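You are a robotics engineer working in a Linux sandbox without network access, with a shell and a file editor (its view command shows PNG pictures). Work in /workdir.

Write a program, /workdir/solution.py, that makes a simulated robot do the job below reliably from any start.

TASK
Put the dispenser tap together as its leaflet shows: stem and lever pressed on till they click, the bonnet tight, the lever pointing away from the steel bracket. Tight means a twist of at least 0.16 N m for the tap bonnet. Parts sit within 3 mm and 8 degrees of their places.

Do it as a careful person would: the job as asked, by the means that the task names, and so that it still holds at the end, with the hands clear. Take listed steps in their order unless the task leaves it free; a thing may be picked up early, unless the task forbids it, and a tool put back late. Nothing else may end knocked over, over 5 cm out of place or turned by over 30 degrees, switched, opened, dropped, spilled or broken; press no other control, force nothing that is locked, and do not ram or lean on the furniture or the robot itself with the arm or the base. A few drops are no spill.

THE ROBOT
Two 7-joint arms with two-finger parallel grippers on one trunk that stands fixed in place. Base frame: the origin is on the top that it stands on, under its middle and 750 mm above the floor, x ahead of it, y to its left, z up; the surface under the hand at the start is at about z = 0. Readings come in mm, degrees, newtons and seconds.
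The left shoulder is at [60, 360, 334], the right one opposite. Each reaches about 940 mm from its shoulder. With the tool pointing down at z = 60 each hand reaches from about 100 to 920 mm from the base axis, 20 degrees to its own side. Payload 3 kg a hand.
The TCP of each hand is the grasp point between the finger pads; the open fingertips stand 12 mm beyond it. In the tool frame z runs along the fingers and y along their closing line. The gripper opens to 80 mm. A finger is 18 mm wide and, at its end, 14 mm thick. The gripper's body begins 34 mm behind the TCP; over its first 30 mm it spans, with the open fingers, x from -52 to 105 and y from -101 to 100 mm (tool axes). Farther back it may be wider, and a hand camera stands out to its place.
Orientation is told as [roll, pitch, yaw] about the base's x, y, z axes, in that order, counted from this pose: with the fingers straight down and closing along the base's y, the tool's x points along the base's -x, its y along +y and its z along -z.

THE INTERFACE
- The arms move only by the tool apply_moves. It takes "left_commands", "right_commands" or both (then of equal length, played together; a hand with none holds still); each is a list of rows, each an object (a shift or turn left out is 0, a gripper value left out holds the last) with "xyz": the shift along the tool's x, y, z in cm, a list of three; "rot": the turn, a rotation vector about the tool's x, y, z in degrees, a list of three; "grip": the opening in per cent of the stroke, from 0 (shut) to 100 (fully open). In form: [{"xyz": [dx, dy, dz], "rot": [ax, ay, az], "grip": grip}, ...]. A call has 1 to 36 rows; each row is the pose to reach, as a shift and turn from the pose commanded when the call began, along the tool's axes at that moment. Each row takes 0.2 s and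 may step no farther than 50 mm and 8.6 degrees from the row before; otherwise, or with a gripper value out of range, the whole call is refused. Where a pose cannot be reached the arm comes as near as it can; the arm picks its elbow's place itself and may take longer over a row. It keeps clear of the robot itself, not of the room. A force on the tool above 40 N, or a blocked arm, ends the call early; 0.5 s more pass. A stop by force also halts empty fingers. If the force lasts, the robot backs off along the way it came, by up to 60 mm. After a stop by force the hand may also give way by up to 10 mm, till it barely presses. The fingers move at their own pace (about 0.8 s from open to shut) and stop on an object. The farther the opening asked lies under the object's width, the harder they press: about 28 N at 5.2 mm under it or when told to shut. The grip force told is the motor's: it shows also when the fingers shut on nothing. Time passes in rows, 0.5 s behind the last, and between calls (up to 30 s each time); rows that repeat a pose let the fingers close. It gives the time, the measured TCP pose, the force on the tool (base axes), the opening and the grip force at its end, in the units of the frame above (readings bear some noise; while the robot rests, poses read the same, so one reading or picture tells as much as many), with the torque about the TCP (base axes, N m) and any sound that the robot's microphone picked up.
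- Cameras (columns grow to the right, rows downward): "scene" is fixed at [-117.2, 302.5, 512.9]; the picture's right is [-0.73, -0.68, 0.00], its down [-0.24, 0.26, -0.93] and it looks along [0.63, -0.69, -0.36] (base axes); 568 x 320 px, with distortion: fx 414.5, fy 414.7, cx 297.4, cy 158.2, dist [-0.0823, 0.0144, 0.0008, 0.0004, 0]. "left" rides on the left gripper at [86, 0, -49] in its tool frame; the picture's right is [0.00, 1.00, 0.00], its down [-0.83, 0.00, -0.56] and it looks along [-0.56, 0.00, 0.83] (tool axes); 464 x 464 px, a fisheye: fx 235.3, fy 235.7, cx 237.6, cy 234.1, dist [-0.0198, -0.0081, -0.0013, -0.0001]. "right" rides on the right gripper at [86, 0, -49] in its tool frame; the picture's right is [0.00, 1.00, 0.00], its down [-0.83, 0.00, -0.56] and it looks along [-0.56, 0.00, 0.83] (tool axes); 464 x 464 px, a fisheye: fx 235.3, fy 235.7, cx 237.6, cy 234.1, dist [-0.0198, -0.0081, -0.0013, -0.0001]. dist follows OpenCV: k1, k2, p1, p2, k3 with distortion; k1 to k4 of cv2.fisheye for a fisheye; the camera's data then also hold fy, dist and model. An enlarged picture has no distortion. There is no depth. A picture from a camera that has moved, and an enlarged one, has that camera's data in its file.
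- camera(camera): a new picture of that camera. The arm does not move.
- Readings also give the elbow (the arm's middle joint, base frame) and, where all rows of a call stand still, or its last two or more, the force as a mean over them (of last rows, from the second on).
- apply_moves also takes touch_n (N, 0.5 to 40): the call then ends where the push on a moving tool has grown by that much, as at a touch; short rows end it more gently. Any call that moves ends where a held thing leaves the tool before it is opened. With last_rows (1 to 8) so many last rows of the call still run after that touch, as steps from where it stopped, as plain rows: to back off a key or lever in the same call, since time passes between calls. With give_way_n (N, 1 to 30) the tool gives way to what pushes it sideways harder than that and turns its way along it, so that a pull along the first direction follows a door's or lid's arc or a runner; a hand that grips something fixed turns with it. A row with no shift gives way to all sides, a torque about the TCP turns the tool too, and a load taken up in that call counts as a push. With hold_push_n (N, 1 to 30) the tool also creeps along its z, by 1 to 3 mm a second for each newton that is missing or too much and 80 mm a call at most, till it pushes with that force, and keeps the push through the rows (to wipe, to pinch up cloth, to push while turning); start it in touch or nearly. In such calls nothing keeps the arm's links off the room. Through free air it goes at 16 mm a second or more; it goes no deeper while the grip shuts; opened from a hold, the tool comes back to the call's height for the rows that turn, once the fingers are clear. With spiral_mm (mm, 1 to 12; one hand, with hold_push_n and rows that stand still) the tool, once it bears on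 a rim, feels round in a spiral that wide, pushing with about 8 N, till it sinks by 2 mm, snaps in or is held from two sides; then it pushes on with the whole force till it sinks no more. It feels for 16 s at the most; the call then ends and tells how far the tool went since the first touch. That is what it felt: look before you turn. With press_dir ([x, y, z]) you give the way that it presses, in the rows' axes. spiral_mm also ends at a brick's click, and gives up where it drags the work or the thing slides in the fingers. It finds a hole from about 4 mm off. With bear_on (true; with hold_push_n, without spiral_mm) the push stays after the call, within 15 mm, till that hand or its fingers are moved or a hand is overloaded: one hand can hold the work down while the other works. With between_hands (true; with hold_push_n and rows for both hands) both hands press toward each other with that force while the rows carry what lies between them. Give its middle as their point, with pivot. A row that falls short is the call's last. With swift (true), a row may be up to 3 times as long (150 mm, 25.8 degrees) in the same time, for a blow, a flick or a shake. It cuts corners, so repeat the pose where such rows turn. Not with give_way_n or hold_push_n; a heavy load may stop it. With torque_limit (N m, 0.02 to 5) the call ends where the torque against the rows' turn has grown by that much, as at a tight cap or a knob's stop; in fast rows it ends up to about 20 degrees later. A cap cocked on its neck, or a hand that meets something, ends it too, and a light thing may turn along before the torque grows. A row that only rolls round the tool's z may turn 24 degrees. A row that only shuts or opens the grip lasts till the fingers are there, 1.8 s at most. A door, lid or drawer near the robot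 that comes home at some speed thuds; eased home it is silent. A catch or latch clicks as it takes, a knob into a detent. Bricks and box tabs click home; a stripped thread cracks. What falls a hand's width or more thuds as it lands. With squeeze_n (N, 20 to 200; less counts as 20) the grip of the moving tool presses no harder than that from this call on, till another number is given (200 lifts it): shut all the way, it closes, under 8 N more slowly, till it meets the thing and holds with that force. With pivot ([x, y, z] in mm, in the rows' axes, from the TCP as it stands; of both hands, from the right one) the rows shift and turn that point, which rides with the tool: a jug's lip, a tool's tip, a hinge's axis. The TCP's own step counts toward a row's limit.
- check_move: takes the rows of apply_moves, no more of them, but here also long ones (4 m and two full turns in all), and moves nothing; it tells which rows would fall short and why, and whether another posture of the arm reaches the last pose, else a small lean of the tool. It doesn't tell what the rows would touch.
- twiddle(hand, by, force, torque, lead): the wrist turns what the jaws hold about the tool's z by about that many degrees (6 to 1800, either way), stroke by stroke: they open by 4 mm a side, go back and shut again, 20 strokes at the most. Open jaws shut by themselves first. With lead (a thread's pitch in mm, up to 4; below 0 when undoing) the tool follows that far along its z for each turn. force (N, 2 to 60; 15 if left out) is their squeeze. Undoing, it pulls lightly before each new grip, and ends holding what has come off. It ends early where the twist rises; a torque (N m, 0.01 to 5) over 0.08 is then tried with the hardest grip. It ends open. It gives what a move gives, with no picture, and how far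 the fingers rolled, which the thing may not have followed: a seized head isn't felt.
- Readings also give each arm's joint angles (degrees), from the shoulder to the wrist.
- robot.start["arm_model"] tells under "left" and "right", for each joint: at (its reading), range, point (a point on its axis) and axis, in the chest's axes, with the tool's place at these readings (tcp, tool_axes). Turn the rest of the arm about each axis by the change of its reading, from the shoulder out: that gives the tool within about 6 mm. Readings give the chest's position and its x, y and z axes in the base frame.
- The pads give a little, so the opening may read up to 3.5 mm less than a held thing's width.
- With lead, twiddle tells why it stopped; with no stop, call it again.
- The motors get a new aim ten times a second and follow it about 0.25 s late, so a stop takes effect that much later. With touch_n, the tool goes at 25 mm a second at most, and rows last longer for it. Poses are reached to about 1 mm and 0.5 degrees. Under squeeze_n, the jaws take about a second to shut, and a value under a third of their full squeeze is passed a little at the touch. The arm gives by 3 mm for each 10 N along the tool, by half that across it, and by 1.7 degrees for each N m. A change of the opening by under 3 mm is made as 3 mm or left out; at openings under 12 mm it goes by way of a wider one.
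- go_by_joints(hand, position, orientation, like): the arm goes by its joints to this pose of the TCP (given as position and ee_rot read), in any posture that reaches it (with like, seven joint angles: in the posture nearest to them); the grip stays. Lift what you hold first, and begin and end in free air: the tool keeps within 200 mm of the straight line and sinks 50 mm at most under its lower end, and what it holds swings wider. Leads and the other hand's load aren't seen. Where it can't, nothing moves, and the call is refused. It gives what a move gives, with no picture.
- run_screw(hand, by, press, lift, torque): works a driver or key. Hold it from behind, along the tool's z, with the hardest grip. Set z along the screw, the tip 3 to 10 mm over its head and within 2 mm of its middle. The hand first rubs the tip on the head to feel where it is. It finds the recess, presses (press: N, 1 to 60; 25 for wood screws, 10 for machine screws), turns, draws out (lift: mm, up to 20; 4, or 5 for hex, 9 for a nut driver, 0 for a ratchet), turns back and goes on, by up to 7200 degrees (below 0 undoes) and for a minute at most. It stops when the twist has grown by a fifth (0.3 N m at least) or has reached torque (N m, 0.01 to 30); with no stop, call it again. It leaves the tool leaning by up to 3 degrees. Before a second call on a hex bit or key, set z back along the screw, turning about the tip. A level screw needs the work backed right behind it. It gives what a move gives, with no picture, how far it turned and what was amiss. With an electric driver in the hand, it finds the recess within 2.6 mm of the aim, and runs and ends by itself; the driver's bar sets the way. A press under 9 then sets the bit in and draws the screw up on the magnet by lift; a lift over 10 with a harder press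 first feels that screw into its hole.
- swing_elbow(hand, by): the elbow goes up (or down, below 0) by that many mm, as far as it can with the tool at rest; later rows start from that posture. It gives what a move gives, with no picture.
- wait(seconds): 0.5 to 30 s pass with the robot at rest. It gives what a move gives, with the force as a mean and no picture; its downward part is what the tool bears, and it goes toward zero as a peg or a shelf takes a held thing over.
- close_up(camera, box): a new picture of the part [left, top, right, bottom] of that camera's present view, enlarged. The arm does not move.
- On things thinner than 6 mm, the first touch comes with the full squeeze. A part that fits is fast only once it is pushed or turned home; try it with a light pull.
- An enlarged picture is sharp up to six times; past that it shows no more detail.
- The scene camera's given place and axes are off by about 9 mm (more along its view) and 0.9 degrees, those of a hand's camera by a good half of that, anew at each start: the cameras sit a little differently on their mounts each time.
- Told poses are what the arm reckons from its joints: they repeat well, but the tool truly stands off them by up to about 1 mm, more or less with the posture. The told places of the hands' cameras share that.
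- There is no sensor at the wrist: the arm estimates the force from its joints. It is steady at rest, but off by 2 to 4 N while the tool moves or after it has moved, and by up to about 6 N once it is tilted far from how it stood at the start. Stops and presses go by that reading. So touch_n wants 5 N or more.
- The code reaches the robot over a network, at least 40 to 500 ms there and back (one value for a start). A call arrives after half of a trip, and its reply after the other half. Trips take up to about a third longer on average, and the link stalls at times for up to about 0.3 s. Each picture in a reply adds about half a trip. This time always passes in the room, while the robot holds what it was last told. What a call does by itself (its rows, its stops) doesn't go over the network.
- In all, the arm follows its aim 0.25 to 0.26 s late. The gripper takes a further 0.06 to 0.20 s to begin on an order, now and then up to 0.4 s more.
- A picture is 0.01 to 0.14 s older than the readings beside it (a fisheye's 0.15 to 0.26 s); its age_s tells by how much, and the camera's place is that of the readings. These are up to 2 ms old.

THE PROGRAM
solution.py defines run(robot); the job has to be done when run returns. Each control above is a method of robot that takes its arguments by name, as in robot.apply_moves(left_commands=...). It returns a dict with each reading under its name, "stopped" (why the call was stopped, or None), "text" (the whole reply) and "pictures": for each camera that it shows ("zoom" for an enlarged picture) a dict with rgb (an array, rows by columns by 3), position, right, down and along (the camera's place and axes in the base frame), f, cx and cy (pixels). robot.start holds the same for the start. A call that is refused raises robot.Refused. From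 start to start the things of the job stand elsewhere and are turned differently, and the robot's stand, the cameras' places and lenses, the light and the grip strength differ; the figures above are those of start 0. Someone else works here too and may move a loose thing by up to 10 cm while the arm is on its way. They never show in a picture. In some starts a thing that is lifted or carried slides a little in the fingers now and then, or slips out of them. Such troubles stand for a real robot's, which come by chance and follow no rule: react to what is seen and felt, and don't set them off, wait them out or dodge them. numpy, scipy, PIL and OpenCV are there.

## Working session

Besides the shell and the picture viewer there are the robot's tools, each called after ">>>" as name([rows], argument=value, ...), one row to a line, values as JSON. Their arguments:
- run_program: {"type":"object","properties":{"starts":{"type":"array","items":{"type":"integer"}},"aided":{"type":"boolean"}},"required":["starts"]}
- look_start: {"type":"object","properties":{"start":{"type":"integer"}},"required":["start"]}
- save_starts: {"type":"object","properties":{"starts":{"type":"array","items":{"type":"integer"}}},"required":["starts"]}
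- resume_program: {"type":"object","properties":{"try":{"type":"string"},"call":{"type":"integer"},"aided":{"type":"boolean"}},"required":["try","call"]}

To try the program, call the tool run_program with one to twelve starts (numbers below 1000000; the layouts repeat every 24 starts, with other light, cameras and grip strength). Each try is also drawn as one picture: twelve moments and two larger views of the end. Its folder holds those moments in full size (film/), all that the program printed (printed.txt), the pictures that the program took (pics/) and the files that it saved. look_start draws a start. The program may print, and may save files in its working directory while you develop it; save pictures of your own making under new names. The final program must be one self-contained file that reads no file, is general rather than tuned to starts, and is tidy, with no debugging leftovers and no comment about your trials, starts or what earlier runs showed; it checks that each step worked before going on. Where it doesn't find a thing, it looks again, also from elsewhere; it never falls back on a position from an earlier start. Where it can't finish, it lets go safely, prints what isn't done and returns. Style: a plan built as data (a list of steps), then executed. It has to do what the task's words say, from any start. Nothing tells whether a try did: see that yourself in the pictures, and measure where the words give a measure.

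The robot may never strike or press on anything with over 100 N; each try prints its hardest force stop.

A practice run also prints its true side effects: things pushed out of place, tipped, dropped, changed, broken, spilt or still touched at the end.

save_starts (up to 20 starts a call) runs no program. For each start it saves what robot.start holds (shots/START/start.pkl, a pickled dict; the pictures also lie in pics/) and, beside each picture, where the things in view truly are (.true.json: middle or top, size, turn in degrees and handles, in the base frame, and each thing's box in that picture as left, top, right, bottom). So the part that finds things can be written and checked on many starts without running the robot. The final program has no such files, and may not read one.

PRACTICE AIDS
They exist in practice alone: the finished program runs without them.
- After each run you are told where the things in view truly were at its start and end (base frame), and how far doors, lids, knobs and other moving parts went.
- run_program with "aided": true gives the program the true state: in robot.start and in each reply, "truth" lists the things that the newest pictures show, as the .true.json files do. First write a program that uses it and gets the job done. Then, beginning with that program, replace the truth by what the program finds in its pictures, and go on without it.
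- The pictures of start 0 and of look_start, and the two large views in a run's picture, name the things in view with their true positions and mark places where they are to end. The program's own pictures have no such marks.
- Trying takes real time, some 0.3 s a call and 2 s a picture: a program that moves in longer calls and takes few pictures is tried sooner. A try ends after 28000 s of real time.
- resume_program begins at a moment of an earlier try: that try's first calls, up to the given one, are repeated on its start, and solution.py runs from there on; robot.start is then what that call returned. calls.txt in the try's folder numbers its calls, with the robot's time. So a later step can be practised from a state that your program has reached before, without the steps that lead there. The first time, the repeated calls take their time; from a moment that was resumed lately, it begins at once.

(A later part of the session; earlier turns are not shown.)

```bash
cd /workdir && ls -la src/ && cat src/j_plan.py
```

```text
total 140
drwxr-xr-x  2 agent agent  4096 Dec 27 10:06 .
drwxr-xr-x 18 agent agent  4096 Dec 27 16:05 ..
-rw-r--r--  1 agent agent  6566 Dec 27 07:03 a_core.py
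-rw-r--r--  1 agent agent  9793 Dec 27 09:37 b_models.py
-rw-r--r--  1 agent agent 10166 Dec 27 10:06 c_vision.py
-rw-r--r--  1 agent agent  3863 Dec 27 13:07 d_kinematics.py
-rw-r--r--  1 agent agent  5742 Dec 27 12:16 e_collision.py
-rw-r--r--  1 agent agent  4459 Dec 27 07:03 g_arm.py
-rw-r--r--  1 agent agent  3736 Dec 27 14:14 h_eye.py
-rw-r--r--  1 agent agent 23567 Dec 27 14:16 i_survey.py
-rw-r--r--  1 agent agent 24024 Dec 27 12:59 j_plan.py
-rw-r--r--  1 agent agent 20617 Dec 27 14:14 k_hand.py
-rw-r--r--  1 agent agent  1461 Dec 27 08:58 l_job.py


# ---------------------------------------------------------------- planning grips and ways

HOVER, TRAVEL_GAP, TAP_LEVEL, UPRIGHT = 45.0, 18.0, 45.0, 4.0
# Costs: of laying a part down for a new grip, of a plan good enough to look no further, of a rough grip and of a roll.
REGRIP, FAIR, ROUGH, ROLL = 8.0, 14.0, 34.0, 40.0
# How far the hand pitches, either way, to roll a part over as it lays it down.
ROLLING_PITCHES = (-32, 45)
NOTHING = (np.inf, None)


def dearer(plan, by):
    return plan[0] + by, plan[1]


def cheapest(options, price, slack=0.0):
    """The best, give or take the slack, of rising (least cost, option) pairs; price gives further cost and outcome."""
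    best = NOTHING
    for least, option in options:
        if least + slack >= best[0]:
            break
        further, result = price(option)
        if least + further < best[0]:
            best = (least + further, result)
    return best


def joint_cost(path, near=None):
    """For each posture, a cost for being near a joint's limit, and far from the other posture."""
    ease = np.minimum(np.minimum(joint_room(path), 171 - path[:, 3]), 20)
    change = 0 if near is None else np.maximum(abs(path - near).max(1) - 60, 0) / 60
    return np.where(ease > 3.5, 25 / np.maximum(ease, 1) - 1.25, np.inf) + change


def room_cost(solids, path):
    room = np.minimum(links_gaps(solids, path).min(0), 25)
    return np.where(room > 0, 30 / (np.maximum(room, 0) + 5) - 1, np.inf)


def posture_for(solids, tools, near):
    """The cost of the handiest posture from which the arm can follow the tool poses, and that posture."""
    found = postures(tools[-1], 5)
    found = found[joint_cost(found) < np.inf]
    if not len(found):
        return NOTHING
    costs = joint_cost(found, near) + room_cost(solids, found)

    def price(index):
        path = np.vstack([found[index], *follow(found[index], tools[-2::-1])])
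        strain = joint_cost(path) + room_cost(solids, path)
        return strain.max() - strain[0] + max(abs(np.diff(path, axis=0)).max(initial=0) - 8, 0), path[-1]

    return cheapest([(costs[i], i) for i in np.argsort(costs)[:18:3]], price, 0.7)


class Reach:
    """A way for the hand to come down to a pose: against which direction, from which height and posture, how far open.

    lean is a turn that the hand starts with and gives up as it comes down.
    """

    def __init__(self, goal, up, hover, joints, opening, lean=np.zeros(3)):
        self.goal, self.up, self.hover, self.joints, self.opening = goal, up, hover, joints, opening
        self.way = np.r_[up, lean / hover]

    def above(self, height):
        return nudged(self.goal, self.way * height)

    def height_of(self, tool):
        return (tool - self.goal)[:3, 3] @ self.up


def descent(tool, up, heights):
    return [shifted(tool, up * height) for height in heights]


def way_in(solids, tool, ups, hover, width, passing, give):
    """The cost, goal, direction and opening for bringing the hand to the pose, short by up to give where it must be.

    width is the opening on the part, passing the least that gets past it.
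    """
    for play in (10, 5):
        opening = min(passing + play, 80)
        closing = np.linspace(width, opening, int((opening - width) / 24) + 2)
        lifts = np.linspace(0, give, 13)
        lifts = lifts[HAND_CORNERS.gaps(solids, descent(tool, ups[0], lifts), opening, 1) >= SLIT]
        goals = (shifted(tool, ups[0] * lift) for lift in lifts)
        goal = next((g for g in goals if FINE_HAND.gaps(solids, [g], closing, 1).min() >= SLIT), None)
        if goal is None or opening < passing + 4:
            continue
        heights = hover * np.array([0.1, 0.22, 0.4, 0.65, 1])
        rooms = [(FINE_HAND.gaps(solids, descent(goal, up, heights), opening, 4), up) for up in ups]
        rooms = [(gaps.min() + gaps[-1] / 4 - 1, up) for gaps, up in rooms if gaps.min() >= SLIT]
        room, up = max(rooms, key=first, default=(-9, None))
        if room > (2 if play > 5 else -9):
            return (10 - play) / 3 + 1.5 * (4 - room) + 2 * (goal - tool)[2, 3] / give, (goal, up, opening)
    return NOTHING


def spins(part, frame):
    """The poses that are the same to a part."""
    if not part.round:
        return frame[None]
    sides = [frame, frame @ pose(Z * 12, DOWN)] if part is SPRING else [frame]
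    upright = abs(frame[2, 2]) > 0.995
    return np.array([spun(side, yaw_of(side[0 if upright else 2, :3]) + by)
                     for side in sides for by in np.arange(0, 360, 7.5 if upright else 15)])


def nearest_rest(part, frame):
    """The rank of the rest that is nearest to a part's pose, and the turn into it."""
    ups = [(rank, same[:3, :3] @ up) for rank, up in enumerate(part.rests) for same in spins(part, frame)]
    rank, up = max(ups, key=lambda pair: pair[1][2])
    return rank, swing(up, Z)


def settled(part, frame):
    """The pose into which a part drops when it is let go just over the table."""
    return part.lying(nearest_rest(part, frame)[1] @ frame[:3, :3], carry(frame, part.middle) * (1, 1, 0))


def rolls_needed(part, rank):
    """How often a part at that rest has to be rolled over before a grip on it can put it in."""
    upright = part.rests[rank][2]
    return int(upright < -0.5) + int(upright < 0.5 and not part.round)


@functools.cache
def rolled_rank(part, grip):
    """The rank of the handiest rest into which that grip can surely roll the part."""
    falls = [nearest_rest(part, pose(axes=swing(grip.tool[:3, :3] @ -leaning(pitch), Z))) for pitch in ROLLING_PITCHES]
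    return min((rank for rank, fall in falls if np.linalg.norm(turn_of(fall)) < 35), default=len(part.rests))


def holds(frames, grip):
    """Those of a lying part's poses in which the grip comes from above, and a cost for the hand's slant in each."""
    rises = np.clip(frames[:, 2, :3] @ grip.tool[:3, :3], -1, 1)
    lean, skew = np.degrees(np.arccos(-rises[:, 2])), np.degrees(np.arcsin(abs(rises[:, 1])))
    fit_ = (lean < 62) & (skew < 42)
    return frames[fit_], (lean / 20 + skew / 8)[fit_]


def free_places(solids, tap, near):
    """A few places on the bare table with room round them for the fingers and the hand, each with a cost."""
    places = box(np.arange(220, 521, 15), tap[1, 3] + np.arange(-270, 166, 15), [0])
    low, high = (gap(solids, places[:, None] + height * Z, enough=room) for height, room in ((10, 70), (55, 125)))
    costs = (-low / 8 - high / 10 + np.maximum(340 - np.linalg.norm((places - SHOULDER)[:, :2], axis=1), 0) / 20
             + np.linalg.norm(places - near, axis=1) / 200)
    found = []
    for index in np.argsort(costs):
        if low[index] > 36 and len(found) < 6 and all(np.linalg.norm(places[index] - p) > 55 for _, p in found):
            found.append((costs[index], places[index]))
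    return [(cost - found[0][0], place) for cost, place in found]


def roomy(solids, options):
    """Of (cost, tool pose, opening, option) rows, the costs and options that leave the hand room, cheapest first."""
    options = sorted(options, key=first)
    for start in range(0, len(options), 200):
        some = options[start:start + 200]
        for hand in (HAND_CORNERS, COARSE_HAND):
            if some:
                _, tools, openings, _ = zip(*some)
                some = list(itertools.compress(some, hand.gaps(solids, tools, openings, 1) >= SLIT))
        yield from ((cost, option) for cost, _, _, option in some)


def pinched(local, more=0.0, deeper=0.0):
    """For rows of points in the tool's frame, how far either way those reach that lie between pads so much larger."""
    x, y, z = np.moveaxis(local, -1, 0)
    between_pads = np.maximum(np.maximum(abs(x) - 8.7, z - deeper - 11.8), (abs(x) + z - deeper - 18.2) * 0.7) < more
    return np.array([np.where(between_pads, side * y, -40).max(1) for side in (-1, 1)])


def rough_grips(solids, part, frame, hand, chance):
    """Ways to take a cramped part anyhow, found by drawing hand poses ever closer round the best so far.

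    A draw is the hand's yaw, skew and pitch and the place of its pads; one finger may sweep the part along.
    The part must not grow wider toward the pads' edges, or it would squirt out.
    """
    points, middle = carry(frame, part.skin), carry(frame, part.middle)
    sweep_cost = 0.8 if points[:, 2].min() > 1.5 or middle[2] > 13 else 0.15 if part.round else 0.4

    def rate(draws):
        yaws = about(2, np.radians(draws[:, 0]))
        tools = np.tile(np.eye(4), (len(draws), 1, 1))
        tools[:, :3, :3] = yaws @ about(0, np.radians(draws[:, 1])) @ about(1, np.radians(draws[:, 2])) @ DOWN
        tools[:, :3, 3] = middle + (yaws @ draws[:, 3:, None])[..., 0] - 7 * tools[:, :3, 2]
        local = (points - tools[:, None, :3, 3]) @ tools[:, :3, :3]
        inner, sides, outer = (pinched(local, more) for more in (-2.5, 0, 2))
        width, sweep = sides.sum(0), (sides[1] - sides[0]) / 2
        opening = 2 * pinched(local, 3, 30).max(0) + 5.5
        room = np.minimum(hand.gaps(solids, tools, np.minimum(opening, 80), 3),
                          hand.gaps(solids, tools, np.maximum(width, 0), 3))
        jam = gap(solids, points[::4] + 2 * Z - (sweep[:, None] * tools[:, :3, 1] * (1, 1, 0))[:, None], enough=0)
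        taper = (np.minimum(outer - inner, 6) + (outer - inner) / 10).sum(0)
        cost = (5 * taper + np.maximum(5 - width, 0) + abs(sweep) * sweep_cost - jam
                + abs(draws[:, 1:4]) @ (0.3, 0.05, 0.2)
                + (3 - room) + 8 * np.maximum(SLIT + 0.7 - room, 0) + 15 * np.maximum(opening - 81, 0))
        return cost, tools, width, sweep

    found = []
    for yaw, pitch in itertools.product(range(0, 360, 30), (-30, 30)):
        best = np.array([yaw, 0, pitch, 0, 0, 0]) + chance.normal(size=(80, 6)) * (12, 4, 16, 5, 10, 3)
        for _ in range(16):
            spread = 2 * np.cov(best.T) + 0.05 * np.eye(6)
            draws = np.vstack([best[:10], chance.multivariate_normal(best.mean(0), spread, 70)])
            cost, tools, widths, sweeps = rate(draws)
            best, index = draws[np.argsort(cost)[:14]], cost.argmin()
        own = inverse(frame) @ tools[index]
        grip = Grip(carry(own, (0, sweeps[index], 7)), own, max(widths[index], 5), give=1.5, rough=True)
        found.append((cost[index], (grip, tools[index])))
    return sorted((option for option in found if option[0] < 60), key=first)


class Planner:
    """Plans how to get one part into the tap. Each plan is a cost and an outcome; spoilt tool poses cost more."""

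    def __init__(self, world, part, near, spoilt):
        self.world, self.part, self.near, self.spoilt = world, part, near, spoilt
        self.solids, self.outlooks = world.solids(but=part), {}
        self.fitting, self.setting_down = map(functools.cache, (self.fitting, self.setting_down))
        self.places = free_places(self.solids[1:], world.tap, tool_at(near)[:3, 3])
        self.rests = [self.going_on(cost + 3 * rank, frame, frame, rank) for cost, place in self.places
                      for rank, up in enumerate(part.rests) for frame in part.resting(up, range(0, 360, 30), place)]

    def reach(self, tool, ups, hover, width, passing, give):
        cost, way = way_in(self.solids, tool, ups, hover, width, passing, give)
        if way is None:
            return NOTHING
        goal, up, opening = way
        hover = max(hover - (goal - tool)[2, 3], 20)
        strain, joints = posture_for(self.solids, descent(goal, up, np.linspace(hover, 0, 4)), self.near)
        alike = [np.linalg.norm(difference(goal, other) / (12, 12, 12, 25, 25, 25)) < 1 for other in self.spoilt]
        return cost + strain + 8 * sum(alike), Reach(goal, up, hover, joints, opening)

    def on_table(self, frame, grip, tool, give):
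        """The reach for a lying part: from straight above or along the fingers, if possible with the part in sight."""
        ups = [unit(Z - tool[:3, 1] * tool[2, 1]), -tool[:3, 2]]
        ups = [Z] if frame[2, 3] > TAP_LEVEL else ups if angle(*ups) > 8 else ups[:1]
        tools = [t for up in ups for t in descent(tool, up, range(0, 25, 4))]
        local = carry_each(np.array([inverse(t) @ frame for t in tools]), self.part.skin)
        passing = 2 * abs(local[(abs(local[..., 0]) < 11) & (local[..., 2] < 13.5), 1]).max(initial=0)
        eye, points = carry(shifted(tool, 30 * ups[0]), MOUNT[:3, 3]), carry(frame, self.part.skin[::8])
        hidden = np.any([solid.shape.hides(eye, points) for solid in self.solids[1:]], axis=0).mean()
        plan = self.reach(tool, ups, HOVER, grip.width, max(passing, grip.width), give)
        return dearer(plan, 8 * hidden * (frame[2, 3] < TAP_LEVEL))

    def at_tap(self, tools, hover, width, give):
        """The reach for the handiest of some tool poses over the tap."""
        costs = [joint_cost(postures(tool, 8), self.near).min(initial=np.inf) for tool in tools]
        return cheapest([(costs[i], i) for i in np.argsort(costs)],
                        lambda i: dearer(self.reach(tools[i], [Z], hover, width, width, give), -costs[i]), 3)

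    def fitting(self, grip):
        """The reach that puts the part, held in that grip, into the tap."""
        part = self.part
        tools = [tool for tool in spins(part, self.world.in_tap(part.landing))[::2] @ grip.tool
                 if angle(tool[:3, 2], -Z) < 100 and abs(tool[2, 1]) < 0.7]
        if not grip.firm or not tools:
            return NOTHING
        low_camera = max(45 - carry(tools[0], MOUNT[:3, 3])[2] + tools[0][2, 3], 0) / 10
        return dearer(self.at_tap(tools, part.brink + 20 - part.landing, grip.width, max(part.fall, 0.1)), low_camera)

    def from_above(self, height, width, aside=0):
        """The reach that has the lowest edge of the fingertips at that height, aside of the tap's axis."""
        down = pose(self.world.in_tap(height)[:3, 3], DOWN)
        tools = [spun(down, yaw) @ pose(axes=turn(pitch * Y)) @ pose((6.5 * np.sign(pitch), aside, -12))
                 for yaw in range(0, 360, 30) for pitch in (0, -14, 14)]
        return self.at_tap(tools, 20, width, 0.1)

    def turning(self, height, width, stroke):
        """The reach that has the fingers round the tap's axis, the wrist wound back to roll by the stroke."""
        def leaned(joints, yaw):
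            reach = Reach(tool_at(joints), Z, HOVER, None, width, 10 * heading(yaw))
            path = follow(joints, [reach.above(height) for height in np.linspace(0, HOVER, 4)[1:]])
            reach.joints = path[-1]
            return (joint_cost(path) + room_cost(self.solids, path)).max(), reach

        def price(joints):
            tools = [spun(tool_at(joints), by) for by in np.linspace(0, stroke, 11)]
            if FINE_HAND.gaps(self.solids, tools, width, 1).min() < SLIT:
                return NOTHING
            return min((leaned(joints, yaw) for yaw in range(0, 360, 60)), key=first)

        starts = postures(pose(self.world.in_tap(height + 12)[:3, 3], DOWN), 3)
        starts[:, 6] = JOINT_RANGE[6].mean() - stroke / 3
        costs = joint_cost(starts, self.near) + room_cost(self.solids, starts)
        return cheapest([(costs[i], starts[i]) for i in np.argsort(costs)[:30:2]], price)

    def going_on(self, cost, frame, rest, rank):
        """For laying the part down in a pose from which it comes to a rest: the least cost, that pose and the outlook.

        The outlook is a function that gives the further cost. If the part cannot go straight in from that rest,
        the rest should be unlike those that it has been taken from.
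        """
        rolls, key = rolls_needed(self.part, rank), tuple((rest[:3] / (0.1, 0.1, 0.1, 10)).round().flat)
        stale = sum(4 * (1 + rest[:3, 2] @ other[:3, 2]) ** 2 * np.exp(-np.linalg.norm((rest - other)[:3, 3]) / 250)
                    for other in self.world.taken_from[self.part] if abs(rest[2, 2] - other[2, 2]) < 0.5)

        def outlook():
            if not rolls:
                return min(self.direct_pick(rest, FAIR)[0], 30 + 10 * rank + stale)
            grips = [grip for grip in self.part.grips if rolled_rank(self.part, grip) < rank]
            return min(self.pick(rest, grips, lambda grip: (0, None), FAIR)[0], 60) - FAIR

        least = cost + (ROLL * rolls + FAIR + stale if rolls else 0)
        return least, frame, self.outlooks.setdefault(key, functools.cache(outlook))

    def laying(self, grip, rests, give):
        """The reach for the best of some (least cost, pose, outlook) in which to lay the part down."""
        def price(option):
            frame, outlook = option
            cost, reach = self.on_table(frame, grip, frame @ grip.tool, give)
            return NOTHING if cost == np.inf else (cost + outlook(), reach)

        options = [(REGRIP + cost, shifted(frame @ grip.tool, give * Z), grip.width + 5, (frame, outlook))
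                   for cost, frame, outlook in rests]
        return cheapest(itertools.islice(roomy(self.solids, options), 80), price, FAIR)

    def setting_down(self, grip):
        """Lays the part down for a new grip: in a pose of rest or, to roll it over, with the hand pitched far."""
        if grip.rough:
            return NOTHING
        rests = [(cost + slant, same, outlook) for cost, frame, outlook in self.rests if grip.firm
                 for same, slant in zip(*holds(spins(self.part, frame)[::2], grip))]
        best = self.laying(grip, rests, 3)
        from_below = grip.tool[2, 2] > 0.5
        pitches = (*ROLLING_PITCHES, 0) if not grip.firm or from_below and best[0] > ROUGH + 10 else ()
        return min([best] + [self.putting_back(grip, -leaning(pitch)) for pitch in pitches], key=first)

    def putting_back(self, grip, up):
        """Lays the part down with that direction of the tool upward, however it then topples."""
        axes = swing(grip.tool[:3, :3] @ up, Z)
        rank, fall = nearest_rest(self.part, pose(axes=axes))
        frames = [(cost + np.linalg.norm(turn_of(fall)) / 2, self.part.lying(turn(yaw * Z) @ axes, place))
                  for cost, place in self.places for yaw in range(0, 360, 20)]
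        rests = [self.going_on(cost, frame, settled(self.part, frame), rank) for cost, frame in frames]
        return self.laying(grip, rests, 10)

    def pick(self, frame, grips, onward, slack, limit=np.inf):
        """The part's pose, one of the grips and the reach for picking it up; onward plans the grip's use."""
        frames, options, known = spins(self.part, frame), [], {}
        for grip in grips:
            for (same, slant), twist in itertools.product(zip(*holds(frames, grip)), grip.twists):
                cost = grip.cost + slant + abs(twist) / 6
                if cost < limit:
                    tool = pivoted(same @ grip.tool, carry(same, grip.point), about(2, np.radians(twist)))
                    options.append((cost, shifted(tool, grip.give * Z), grip.width + 5, (same, grip, tool)))

        def price(option):
            same, grip, tool = option
            enough = grip not in known and sum(ROUGH < cost < np.inf for cost in known.values()) >= 30
            cost, reach = NOTHING if enough or known.get(grip) == np.inf else self.on_table(same, grip, tool, grip.give)
            if cost < np.inf:
                known[grip] = onward(grip)[0]
            return cost + known.get(grip, 0), (same, grip, reach)

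        return cheapest(roomy(self.solids, options), price, slack)

    def direct_pick(self, frame, limit=np.inf):
        """The same for a grip that puts the part straight in."""
        return self.pick(frame, [grip for grip in self.part.grips if grip.firm], self.fitting, 4, limit)

    def grab(self, frame, hand):
        """The same for a rough grip, sought with that model of the hand and with new draws at each try."""
        def price(option):
            grip, tool = option
            cost, reach = self.on_table(frame, grip, tool, grip.give)
            return ROUGH + cost, (frame, grip, reach)

        chance = np.random.default_rng(len(self.world.taken_from[self.part]))
        return cheapest(rough_grips(self.solids, self.part, frame, hand, chance), price, ROUGH + 4)

    def best_pick(self, frame):
        part = self.part
        best, ahead = self.direct_pick(frame), 1.6 * ROLL * rolls_needed(part, nearest_rest(part, frame)[0])
        if best[0] > FAIR + REGRIP:
            best = min(best, self.pick(frame, part.grips, self.setting_down, FAIR + REGRIP + ahead / 3), key=first)
        cramped = all(np.linalg.norm((carry(frame, part.middle) - place)[:2]) > 40 for _, place in self.places)
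        if best[0] < (ROUGH + 4 + ahead if cramped else np.inf):
            return best
        best = min(best, dearer(self.grab(frame, COARSE_HAND), ahead), key=first)
        return best if best[0] < np.inf else self.grab(frame, FINE_HAND)


def route(solids, start, goal, opening, load, chance):
    """Postures that lead from one to the other while the arm, and the points of its load, keep clear.

    Toward an end that is close to a solid, less room is asked from that solid. No stop on the way has the upper arm
    upright, as the robot then shares the turn between its first and third joint in its own way.
    """
    def gaps(path):
        tools, least = tool_at(path), links_gaps(solids, path) + 10
        points = np.concatenate([COARSE_HAND.at(tools, opening), carry_each(tools, load)], axis=1)
        room = np.r_[COARSE_HAND.room, np.zeros(len(load))]
        least[:-1] = np.minimum(least[:-1], gap_to_each(solids, points, room, TRAVEL_GAP))
        return least

    def farthest(a, b):
        """The last posture on the way from a to b up to which all is clear."""
        path = np.linspace(a, b, int(abs(b - a).max() / 2) + 2)
        apart = np.linalg.norm(tool_at(path)[:, None, :3, 3] - tool_at(ends)[:, :3, 3], axis=2)
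        grown = np.maximum(abs(path[:, None] - ends).max(2) / 4, apart / 10)
        needed = np.minimum((slack[:, None] + grown).min(2), TRAVEL_GAP)
        for k in range(1, len(path), 8):
            blocked = np.flatnonzero((gaps(path[k:k + 8]) < needed[:, k:k + 8]).any(0))
            if len(blocked):
                return path[k + blocked[0] - 1]
        return b

    def grow(tree, target):
        way = min(tree, key=lambda way: np.linalg.norm((way[-1] - target) * (1, 1, 1, 1, 0.6, 0.6, 0.4)))
        reached = farthest(way[-1], target)
        if reached is not target:
            reached = way[-1] + 0.8 * (reached - way[-1])
            if abs(reached - way[-1]).max() < 0.5:
                return way
        if abs(reached[1]) < UPRIGHT and reached is not start and reached is not goal:
            return way
        tree.append(way + [reached])
        return tree[-1]

    ends = np.array([start, goal])
    slack = np.minimum(gaps(ends) - 1.5, 8)
    trees = [[start]], [[goal]]
    ways = [start], grow(trees[1], start)
    for count in range(4000):
        if ways[0][-1] is ways[1][-1]:
            way, steps = ways[0] + ways[1][-2::-1], [start]
            while steps[-1] is not goal:
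                after = next(i for i, posture in enumerate(way) if posture is steps[-1]) + 1
                steps.append(next((p for p in way[:after:-1] if farthest(steps[-1], p) is p), way[after]))
            stops = [p for a, b in zip(steps, steps[1:]) for p in np.linspace(a, b, int(abs(b - a).max() / 45) + 2)[1:]]
            return [posture for posture in stops[:-1] if abs(posture[1]) >= UPRIGHT] + [goal]
        side = count % 2
        via = ends[side] + chance.uniform() ** 2 * (ends[1 - side] - ends[side])
        via += chance.normal(0, min(10 + count / 6, 60), 7)
        if count % 4 < 2:
            via = trees[side][chance.integers(len(trees[side]))][-1]
            via, = follow(via, [shifted(tool_at(via), chance.normal((-25, 15, 50), (45, 25, 45)))])
        way = grow(trees[side], np.clip(via, JOINT_RANGE[:, 0] + 6, JOINT_RANGE[:, 1] - 6))
        ways = (way, grow(trees[1 - side], way[-1]))[::1 - 2 * side]
    raise Failed("there is no clear way for the arm")
```

```bash
cd /workdir && cat t64.py; echo ------; cat t51.py; echo ------; cat t40.py; echo -----; cat dbg.py; cat mk.sh
```

```text
import glob,re,sys,numpy as np
np.set_printoptions(suppress=True,precision=0,linewidth=200)
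trips=[];drops=[]
for f in sorted(glob.glob('runs/0*_start*/log.txt')):
    r=int(f[5:8])
    if not eval(sys.argv[1]): continue
    L=open(f).read().splitlines(); held=False; cur=[]; ty=None; part=None; pend=None; lastp=None
    for l in L:
        m=re.match(r'SURVEY tap \[(.*?)\]',l)
        if m: ty=float(m[1].split()[1])
        m=re.match(r'  o\d+ held (\D+) mid',l)
        if m: held=True; part=m[1]
        if l.startswith(('LET_GO','While')):
            if l.startswith('While') and held and 'not in the fingers' in l: pend=(part,lastp)
            held=False
        if pend:
            m=re.match(r'    (\D+) mid \[(.*?)\]',l)
            if m and m[1]==pend[0]:
                p=np.array(m[2].split(),float); drops.append((pend[1][2],np.linalg.norm((p-pend[1])[:2]),part,f[5:17])); pend=None
        m=re.match(r'#\d+ t\d+ (\w\w).*?\[(.*?)\]',l)
        if m:
            p=np.array(m[2].split(),float); lastp=p
            if m[1]=='go' and held: cur.append(p)
            elif cur: c=np.array(cur); trips.append((c[:,2].max(),(c[:,1]-ty).max(),len(c),part,f[5:17])); cur=[]
a=np.array([t[:3] for t in trips]); print(len(a),'trips; z max pct',np.percentile(a[:,0],(25,50,75,90,95,99)),'dy',np.percentile(a[:,1],(25,50,75,90,95,99)),'legs',np.percentile(a[:,2],(25,50,75,90,95,99)))
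for p in sorted({t[3] for t in trips}):
    b=np.array([t[:3] for t in trips if t[3]==p]); print(p,len(b),np.percentile(b[:,0],(50,75,90,99)),np.percentile(b[:,1],(50,75,90,99)))
for d in sorted(drops): print('drop z %.0f went %.0f %s %s'%d)
------
# offline: whole nominal plans with routes, all layouts
from t40 import *
S=load(sys.argv[1])
def elbow_gap(W,q):
    a=np.radians(np.arange(0,360,15)); pts=np.vstack([np.c_[37*np.cos(a),np.full(24,s_*94),37*np.sin(a)] for s_ in (-1,1)])
    return W.fixed[1].shape.distance(S.carry_each(S.link_frames(np.array(q))[:,3],pts)).min()-18
st=states(S,S.CUP)
for lay in eval(sys.argv[2]):
    d=st[lay]; W=world(S,d,None); q=np.array([10.9,-19.1,17.5,139.8,-6,94.3,7.2]); ch=np.random.default_rng(0); out=[]; t=time.process_time(); least=[99]; n=[0]
    def go(reach,load=np.zeros((0,3))):
        global q
        t1=time.process_time()
        try: way=S.route(W.solids()+[S.CLUTTER],q,reach.joints,reach.opening,load,ch)
        except S.Failed: out.append('NOROUTE'); way=[reach.joints]
        if time.process_time()-t1>2: pickle.dump((q,reach.joints,reach.opening,[(s.shape.clouds,s.margin) for s in W.solids()+[S.CLUTTER]],load),open('rt/L%d_%d.pkl'%(lay,n[0]),'wb')); out.append('(%d: %.0fs)'%(n[0],time.process_time()-t1))
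        least.append(elbow_gap(W,np.vstack([np.linspace(a,b,8) for a,b in zip([q]+way,way)]))); q=reach.joints; n[0]+=len(way)
    for part in S.PARTS:
        if part not in W.places: out.append('-'); continue
        frame=W.places[part]; s=part.name[:4]
        for k in range(5):
            W.places[part]=frame; W.taken_from[part].append(frame)
            c,plan=S.Planner(W,part,q,[]).best_pick(frame)
            if plan is None: s+=' NOPICK'; break
            same,grip,reach=plan; go(reach); del W.places[part]; s+=' %s%.0f'%('g'*grip.rough,c)
            grip=grip.like(S.inverse(same)@S.pivoted(reach.goal,S.carry(same,grip.point),S.swing(reach.goal[:3,1],(same@grip.tool)[:3,1])))
            ld=S.carry(S.inverse(grip.tool),part.skin)
            P=S.Planner(W,part,q,[]); cost,fit=P.fitting(grip)
            oc,other=S.NOTHING if cost<S.FAIR+S.REGRIP else P.setting_down(grip)
            if not(fit is None or oc<cost): go(fit,ld); break
            other=other or P.putting_back(grip,reach.goal[2,:3])[1]
            if other is None: s+=' NOLAY'; break
            go(other,ld); frame=S.settled(part,other.goal@S.inverse(grip.tool))
        W.places.pop(part,None); W.seated[part]=part.landing; P=S.Planner(W,part,q,[])
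        r=P.from_above(max(part.brink,part.landing+part.top)+4,50)[1]
        go(r) if r else out.append('NOLOOK')
        if part is S.BONNET:
            r=S.Planner(W,part,q,[]).turning(part.landing+3,46,120)[1]; go(r) if r else out.append('NOTURN')
        out.append(s)
    print('L%d'%lay,' | '.join(out),'elbow %.0f'%min(least),'legs',n[0],'%.0fs'%(time.process_time()-t),flush=True)
------
import sys,glob,pickle,time,numpy as np
import importlib.util
def load(path):
    spec=importlib.util.spec_from_file_location('S',path); S=importlib.util.module_from_spec(spec); spec.loader.exec_module(S); return S
np.set_printoptions(suppress=True,precision=1,linewidth=200)
def states(S,part):
    out={}
    for d in sorted(glob.glob('runs/0[345]*_start*')):
        if int(d[5:8])<38: continue
        st=int(d.split('start')[1]); fs=sorted(glob.glob(d+'/state*.pkl'),key=lambda f:int(f.split('state')[-1][:-4]))
        for f in fs:
            s=pickle.load(open(f,'rb'))
            if s['tap'] is not None and len(s['seated'])==S.PARTS.index(part): out[st%24]=s; break
    return out
def world(S,d,part):
    N={p.name:p for p in S.PARTS}
    W=S.World(); W.tap,W.board=d['tap'],d['board']; W.fixed=[S.Solid(c,margin=m) for c,m in d['fixed']]
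    W.places={N[k]:f for k,f in d['places'].items() if N[k] is not part}; W.seated={N[k]:h for k,h in d['seated'].items()}
    return W
if __name__=='__main__':
    S=load('final_c.py'); st=states(S,S.SPRING); print(sorted(st))
    for k in sorted(st):
        d=st[k]; W=world(S,d,S.SPRING); w=W.fixed[1].shape.points; l=W.fixed[2].shape.points
        top=w[(w[:,2]==0)]; top=top[np.argsort(-top[:,1])[:2]]
        y=lambda x: np.interp(x,*top[np.argsort(top[:,0])][:,:2].T)
        print(k,'tap',W.tap[:2,3],'wall y at 300,473: %.0f %.0f'%(y(300),y(473)),'leaflet foot',l[l[:,2]<2][:,:2].round().tolist(),'spring',d['places'].get('spring',np.eye(4))[:3,3])
-----


# ================================================================ development overlay
import pickle, time, traceback
np.set_printoptions(suppress=True,linewidth=200,precision=1)
LOG=open('log.txt','w')
def log(*a): print(*a,file=LOG); LOG.flush()
NCALL=[0]; CROPS=[]; WK=[]
_print=print
def print(*a,file=None): _print(*a,file=LOG) if file or a[0].startswith('While') else _print(*a)
def overlay(view,pairs,label,extra=None):
    im=view.rgb.astype(np.float32); im=(255*np.clip(im/np.percentile(im,99.5),0,1)**0.7).astype(np.uint8)
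    for (model,frame),col in zip(pairs,((0,255,0),(255,0,255),(255,255,0))):
        for u in view.project(carry(frame,model.seen(view,frame)[0])):
            cv2.circle(im,(int(round(u[0]*16)),int(round(u[1]*16))),10,col,-1,cv2.LINE_AA,4)
    n=len(CROPS); CROPS.append(n)
    cv2.putText(im,'%d %s'%(n,label),(4,18),0,0.6,(0,0,0),4); cv2.putText(im,'%d %s'%(n,label),(4,18),0,0.6,(255,255,0),1)
    cv2.imwrite('o%03d.jpg'%n,im[...,::-1])
    w=WK[0].world
    pickle.dump(dict(pic={k:v for k,v in view.picture.items()},tool=view.tool,op=view.opening,camera=view.camera,frames=[f for m,f in pairs],label=label,extra=extra,
        tap=w.tap,board=w.board,fixed=[(s.shape.clouds,s.margin) for s in w.fixed],seated={p.name:h for p,h in w.seated.items()},places={p.name:f for p,f in w.places.items()},truth=dict(WK[0].robot.truth)),open('o%03d.pkl'%n,'wb'))
    return n
class Spy:
    def __init__(s,r): s.r=r; s.start=r.start if 'right' in r.start.get('pictures',{}) else {**r.wait(seconds=0.5),'pictures':r.camera(camera='right')['pictures']}; s.Refused=r.Refused; s.truth={}
    def __getattr__(s,name):
        f=getattr(s.r,name)
        def g(**k):
            try: r=f(**k)
            except s.Refused as e: log('REFUSED',name,str(e)[:300],k.get('like') and np.array(k['like'])); raise
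            NCALL[0]+=1
            for t in r.get('truth',[]) or []: s.truth[t['name']]=t
            if name not in('camera','close_up','check_move'):
                o=' '.join('%s=%s'%(a[:3],b) for a,b in k.items() if a not in('right_commands','left_commands','hand','position','orientation','like'))
                x=[l for l in r['text'].split('\n') if l and not l.strip().startswith(('left','right_','chest','clock','truth','right joints allow','stopped','stops so far'))]
                q=np.array(r['right_joint angles']); dev=' dev %.0f'%abs(q-k['like']).max() if k.get('like') else ''
                log('#%d t%.0f'%(NCALL[0],r['clock']),name[:2],len(k.get('right_commands',[])) or '',o,np.array(r['right_position']),str(q.round().astype(int).tolist()).replace(' ','') if name[0]=='g' or r['stopped'] else '','F',np.array(r['right_wrist_force']),r['right_torque'][2],'op',r['right_opening'],round(r['right_grip_force']),dev,('STOP '+r['stopped'].replace('(right hand)','')[:70]) if r['stopped'] else '',' / '.join(x)[:300])
            return r
        return g
def pz(part,f): return '%s mid %s tilt %.1f az %.0f yaw %.1f'%(part.name,carry(f,part.middle),angle(f[:3,2],Z),yaw_of(f[:3,2]),yaw_of(f[:3,0]))
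_TN={'seal cup':'seal cup','stem':'valve stem','spring':'tap spring','bonnet':'tap bonnet','lever':'blue tap lever'}
def tru(part):
    t=WK[0].robot.truth.get(_TN[part.name]); return 'TRUE %s tilt %s'%(t['centre'],t.get('tilt')) if t else ''
_fh=fit_held
def fit_held(part,view,guess,grip,lifted):
    f,s=_fh(part,view,guess,grip,lifted); n=overlay(view,[(part.shape,f)],'held %.2f'%s,(part.name,guess,grip.point,grip.tool,grip.width,lifted))
    a,b=inverse(view.tool)@guess,inverse(view.tool)@f
    log('  o%d held'%n,pz(part,f),'sup %.2f'%s,'point',carry(b,grip.point),'moved',carry(b,grip.point)-carry(a,grip.point),difference(a,b)[3:],tru(part)); return f,s
_ol=locate_closely
def locate_closely(part,view,frame,levels):
    f,s=_ol(part,view,frame,levels)
    log('  o%d look'%overlay(view,[(part.shape,f)],'look %.2f'%s,(part.name,frame)),pz(part,f),'sup %.2f'%s,tru(part))
    return f,s
_fi=fit_in_tap
def fit_in_tap(part,views,tap):
    f=_fi(part,views,tap)
    log('  o%d INTAP'%overlay(views[-1],[] if f is None else [(part.shape,f)],'in',(part.name,)),part.name,*(['None'] if f is None else [(f-tap)[:3,3]+Z*tap[2,3],'tilt %.1f yaw %.1f'%(angle(f[:3,2],Z),yaw_of(f[:3,0])),'sup %.2f'%fit(part.shape,views,f,springs(*[.01]*6),[0.5])[1]]),tru(part)); return f
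_ti=Worker.tap_in
def _tap_in(self,view):
    t=self.world.tap; f=_ti(self,view); log('  tap',f[:3,3],'by',difference(t,f)[:3],'sight',unit(self.world.tap[:3,3]+70*Z-view.eye)); return f
Worker.tap_in=_tap_in
_rd=World.read
def _read(self,st):
    _rd(self,st); log('SURVEY tap',self.tap[:3,3],'board',None if self.board is None else self.board[:3,3],*['\n    '+pz(p,f)+' '+tru(p) for p,f in self.places.items()])
World.read=_read
def pitch_of(g): return round(float(np.degrees(np.arctan2(g.tool[2,0],-g.tool[2,2]))))
_bp=Planner.best_pick
def _best(self,frame):
    t=time.time(); r=_bp(self,frame)
    if r[1] is None: log('PICK NONE',pz(self.part,frame))
    else:
        same,grip,reach=r[1]
        log('PICK',self.part.name,'cost %.0f'%r[0],'point',grip.point,'w',grip.width,'rough'*grip.rough,'pitch',pitch_of(grip),'lean %.0f'%angle(reach.goal[:3,2],-Z),'goal',reach.goal[:3,3],'open %.1f'%reach.opening,'q',reach.joints.round(),'%.0fs'%(time.time()-t))
    return r
Planner.best_pick=_best
def _wrap(name,after=None):
    f=getattr(Worker,name)
    def g(self,*a):
        r=f(self,*a); after(self,r); return r
    def h(self,*a):
        log(name.upper(),'call',NCALL[0]); return f(self,*a)
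    setattr(Worker,name,g if after else h)
for _n in ('lay_down','feel_in','press','let_go'): _wrap(_n)
_wrap('twist',lambda w,r: log('TWIST %.2f'%r))
_sk=Arm.sink
def _sink(self,*a):
    r=_sk(self,*a); w=WK[0]; log('SUNK push %.1f'%r,'' if w.part is None else 'held at %s'%w.held()[:3,3]); return r
Arm.sink=_sink
def _save(w):
    W=w.world
    pickle.dump(dict(mount=w.eye.mount,tap=W.tap,board=W.board,fixed=[(s.shape.clouds,s.margin) for s in W.fixed],places={p.name:f for p,f in W.places.items()},seated={p.name:h for p,h in W.seated.items()},clicked=[p.name for p in w.clicked]),open('state%d.pkl'%NCALL[0],'wb'))
def _load(w,path):
    d=pickle.load(open(path,'rb')); W=w.world; N={p.name:p for p in PARTS}
    w.eye.mount,W.tap,W.board=d['mount'],d['tap'],d['board']; W.fixed=[Solid(c,margin=m) for c,m in d['fixed']]
    W.places={N[k]:f for k,f in d['places'].items()}; W.seated={N[k]:h for k,h in d['seated'].items()}; w.clicked={N[k] for k in d['clicked']}
_co=carry_out
RESUME=None
def carry_out(worker,aim,action,*things):
    if not WK:
        WK.append(worker)
        if RESUME: _load(worker,RESUME[0])
    if RESUME and aim in [s[0] for s in PLAN[:RESUME[1]]]: return True
    log('STEP',aim,'call',NCALL[0],'cpu %.0f'%time.process_time()); _save(worker)
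    def act(w,*t):
        try: return action(w,*t)
        except (Failed,w.robot.Refused): raise
        except Exception: log('CRASH',traceback.format_exc()); raise
    return _co(worker,aim,act,*things)
_run=run
def run(robot):
    try: _run(Spy(robot)); log('END call',NCALL[0],'cpu %.0f'%time.process_time())
    except Exception: log('CRASH',traceback.format_exc()); raise
_ld=Worker.lay_down
def _lay(self,plan):
    if plan is not None:
        f=plan.goal@inverse(self.grip.tool); log('LAYPLAN',pz(self.part,f),'up',f[2,:3].round(2).tolist(),'rest',nearest_rest(self.part,f)[0],'lean %.0f'%angle(plan.goal[:3,2],-Z),'pitch',pitch_of(self.grip),'firm',self.grip.firm,self.grip.rough)
    return _ld(self,plan)
Worker.lay_down=_lay
#!/bin/bash
# mk.sh [extra files]: builds solution.py
cd /workdir; cat src/[a-z]_*.py "$@" > solution.py; python3 -m py_compile solution.py
```

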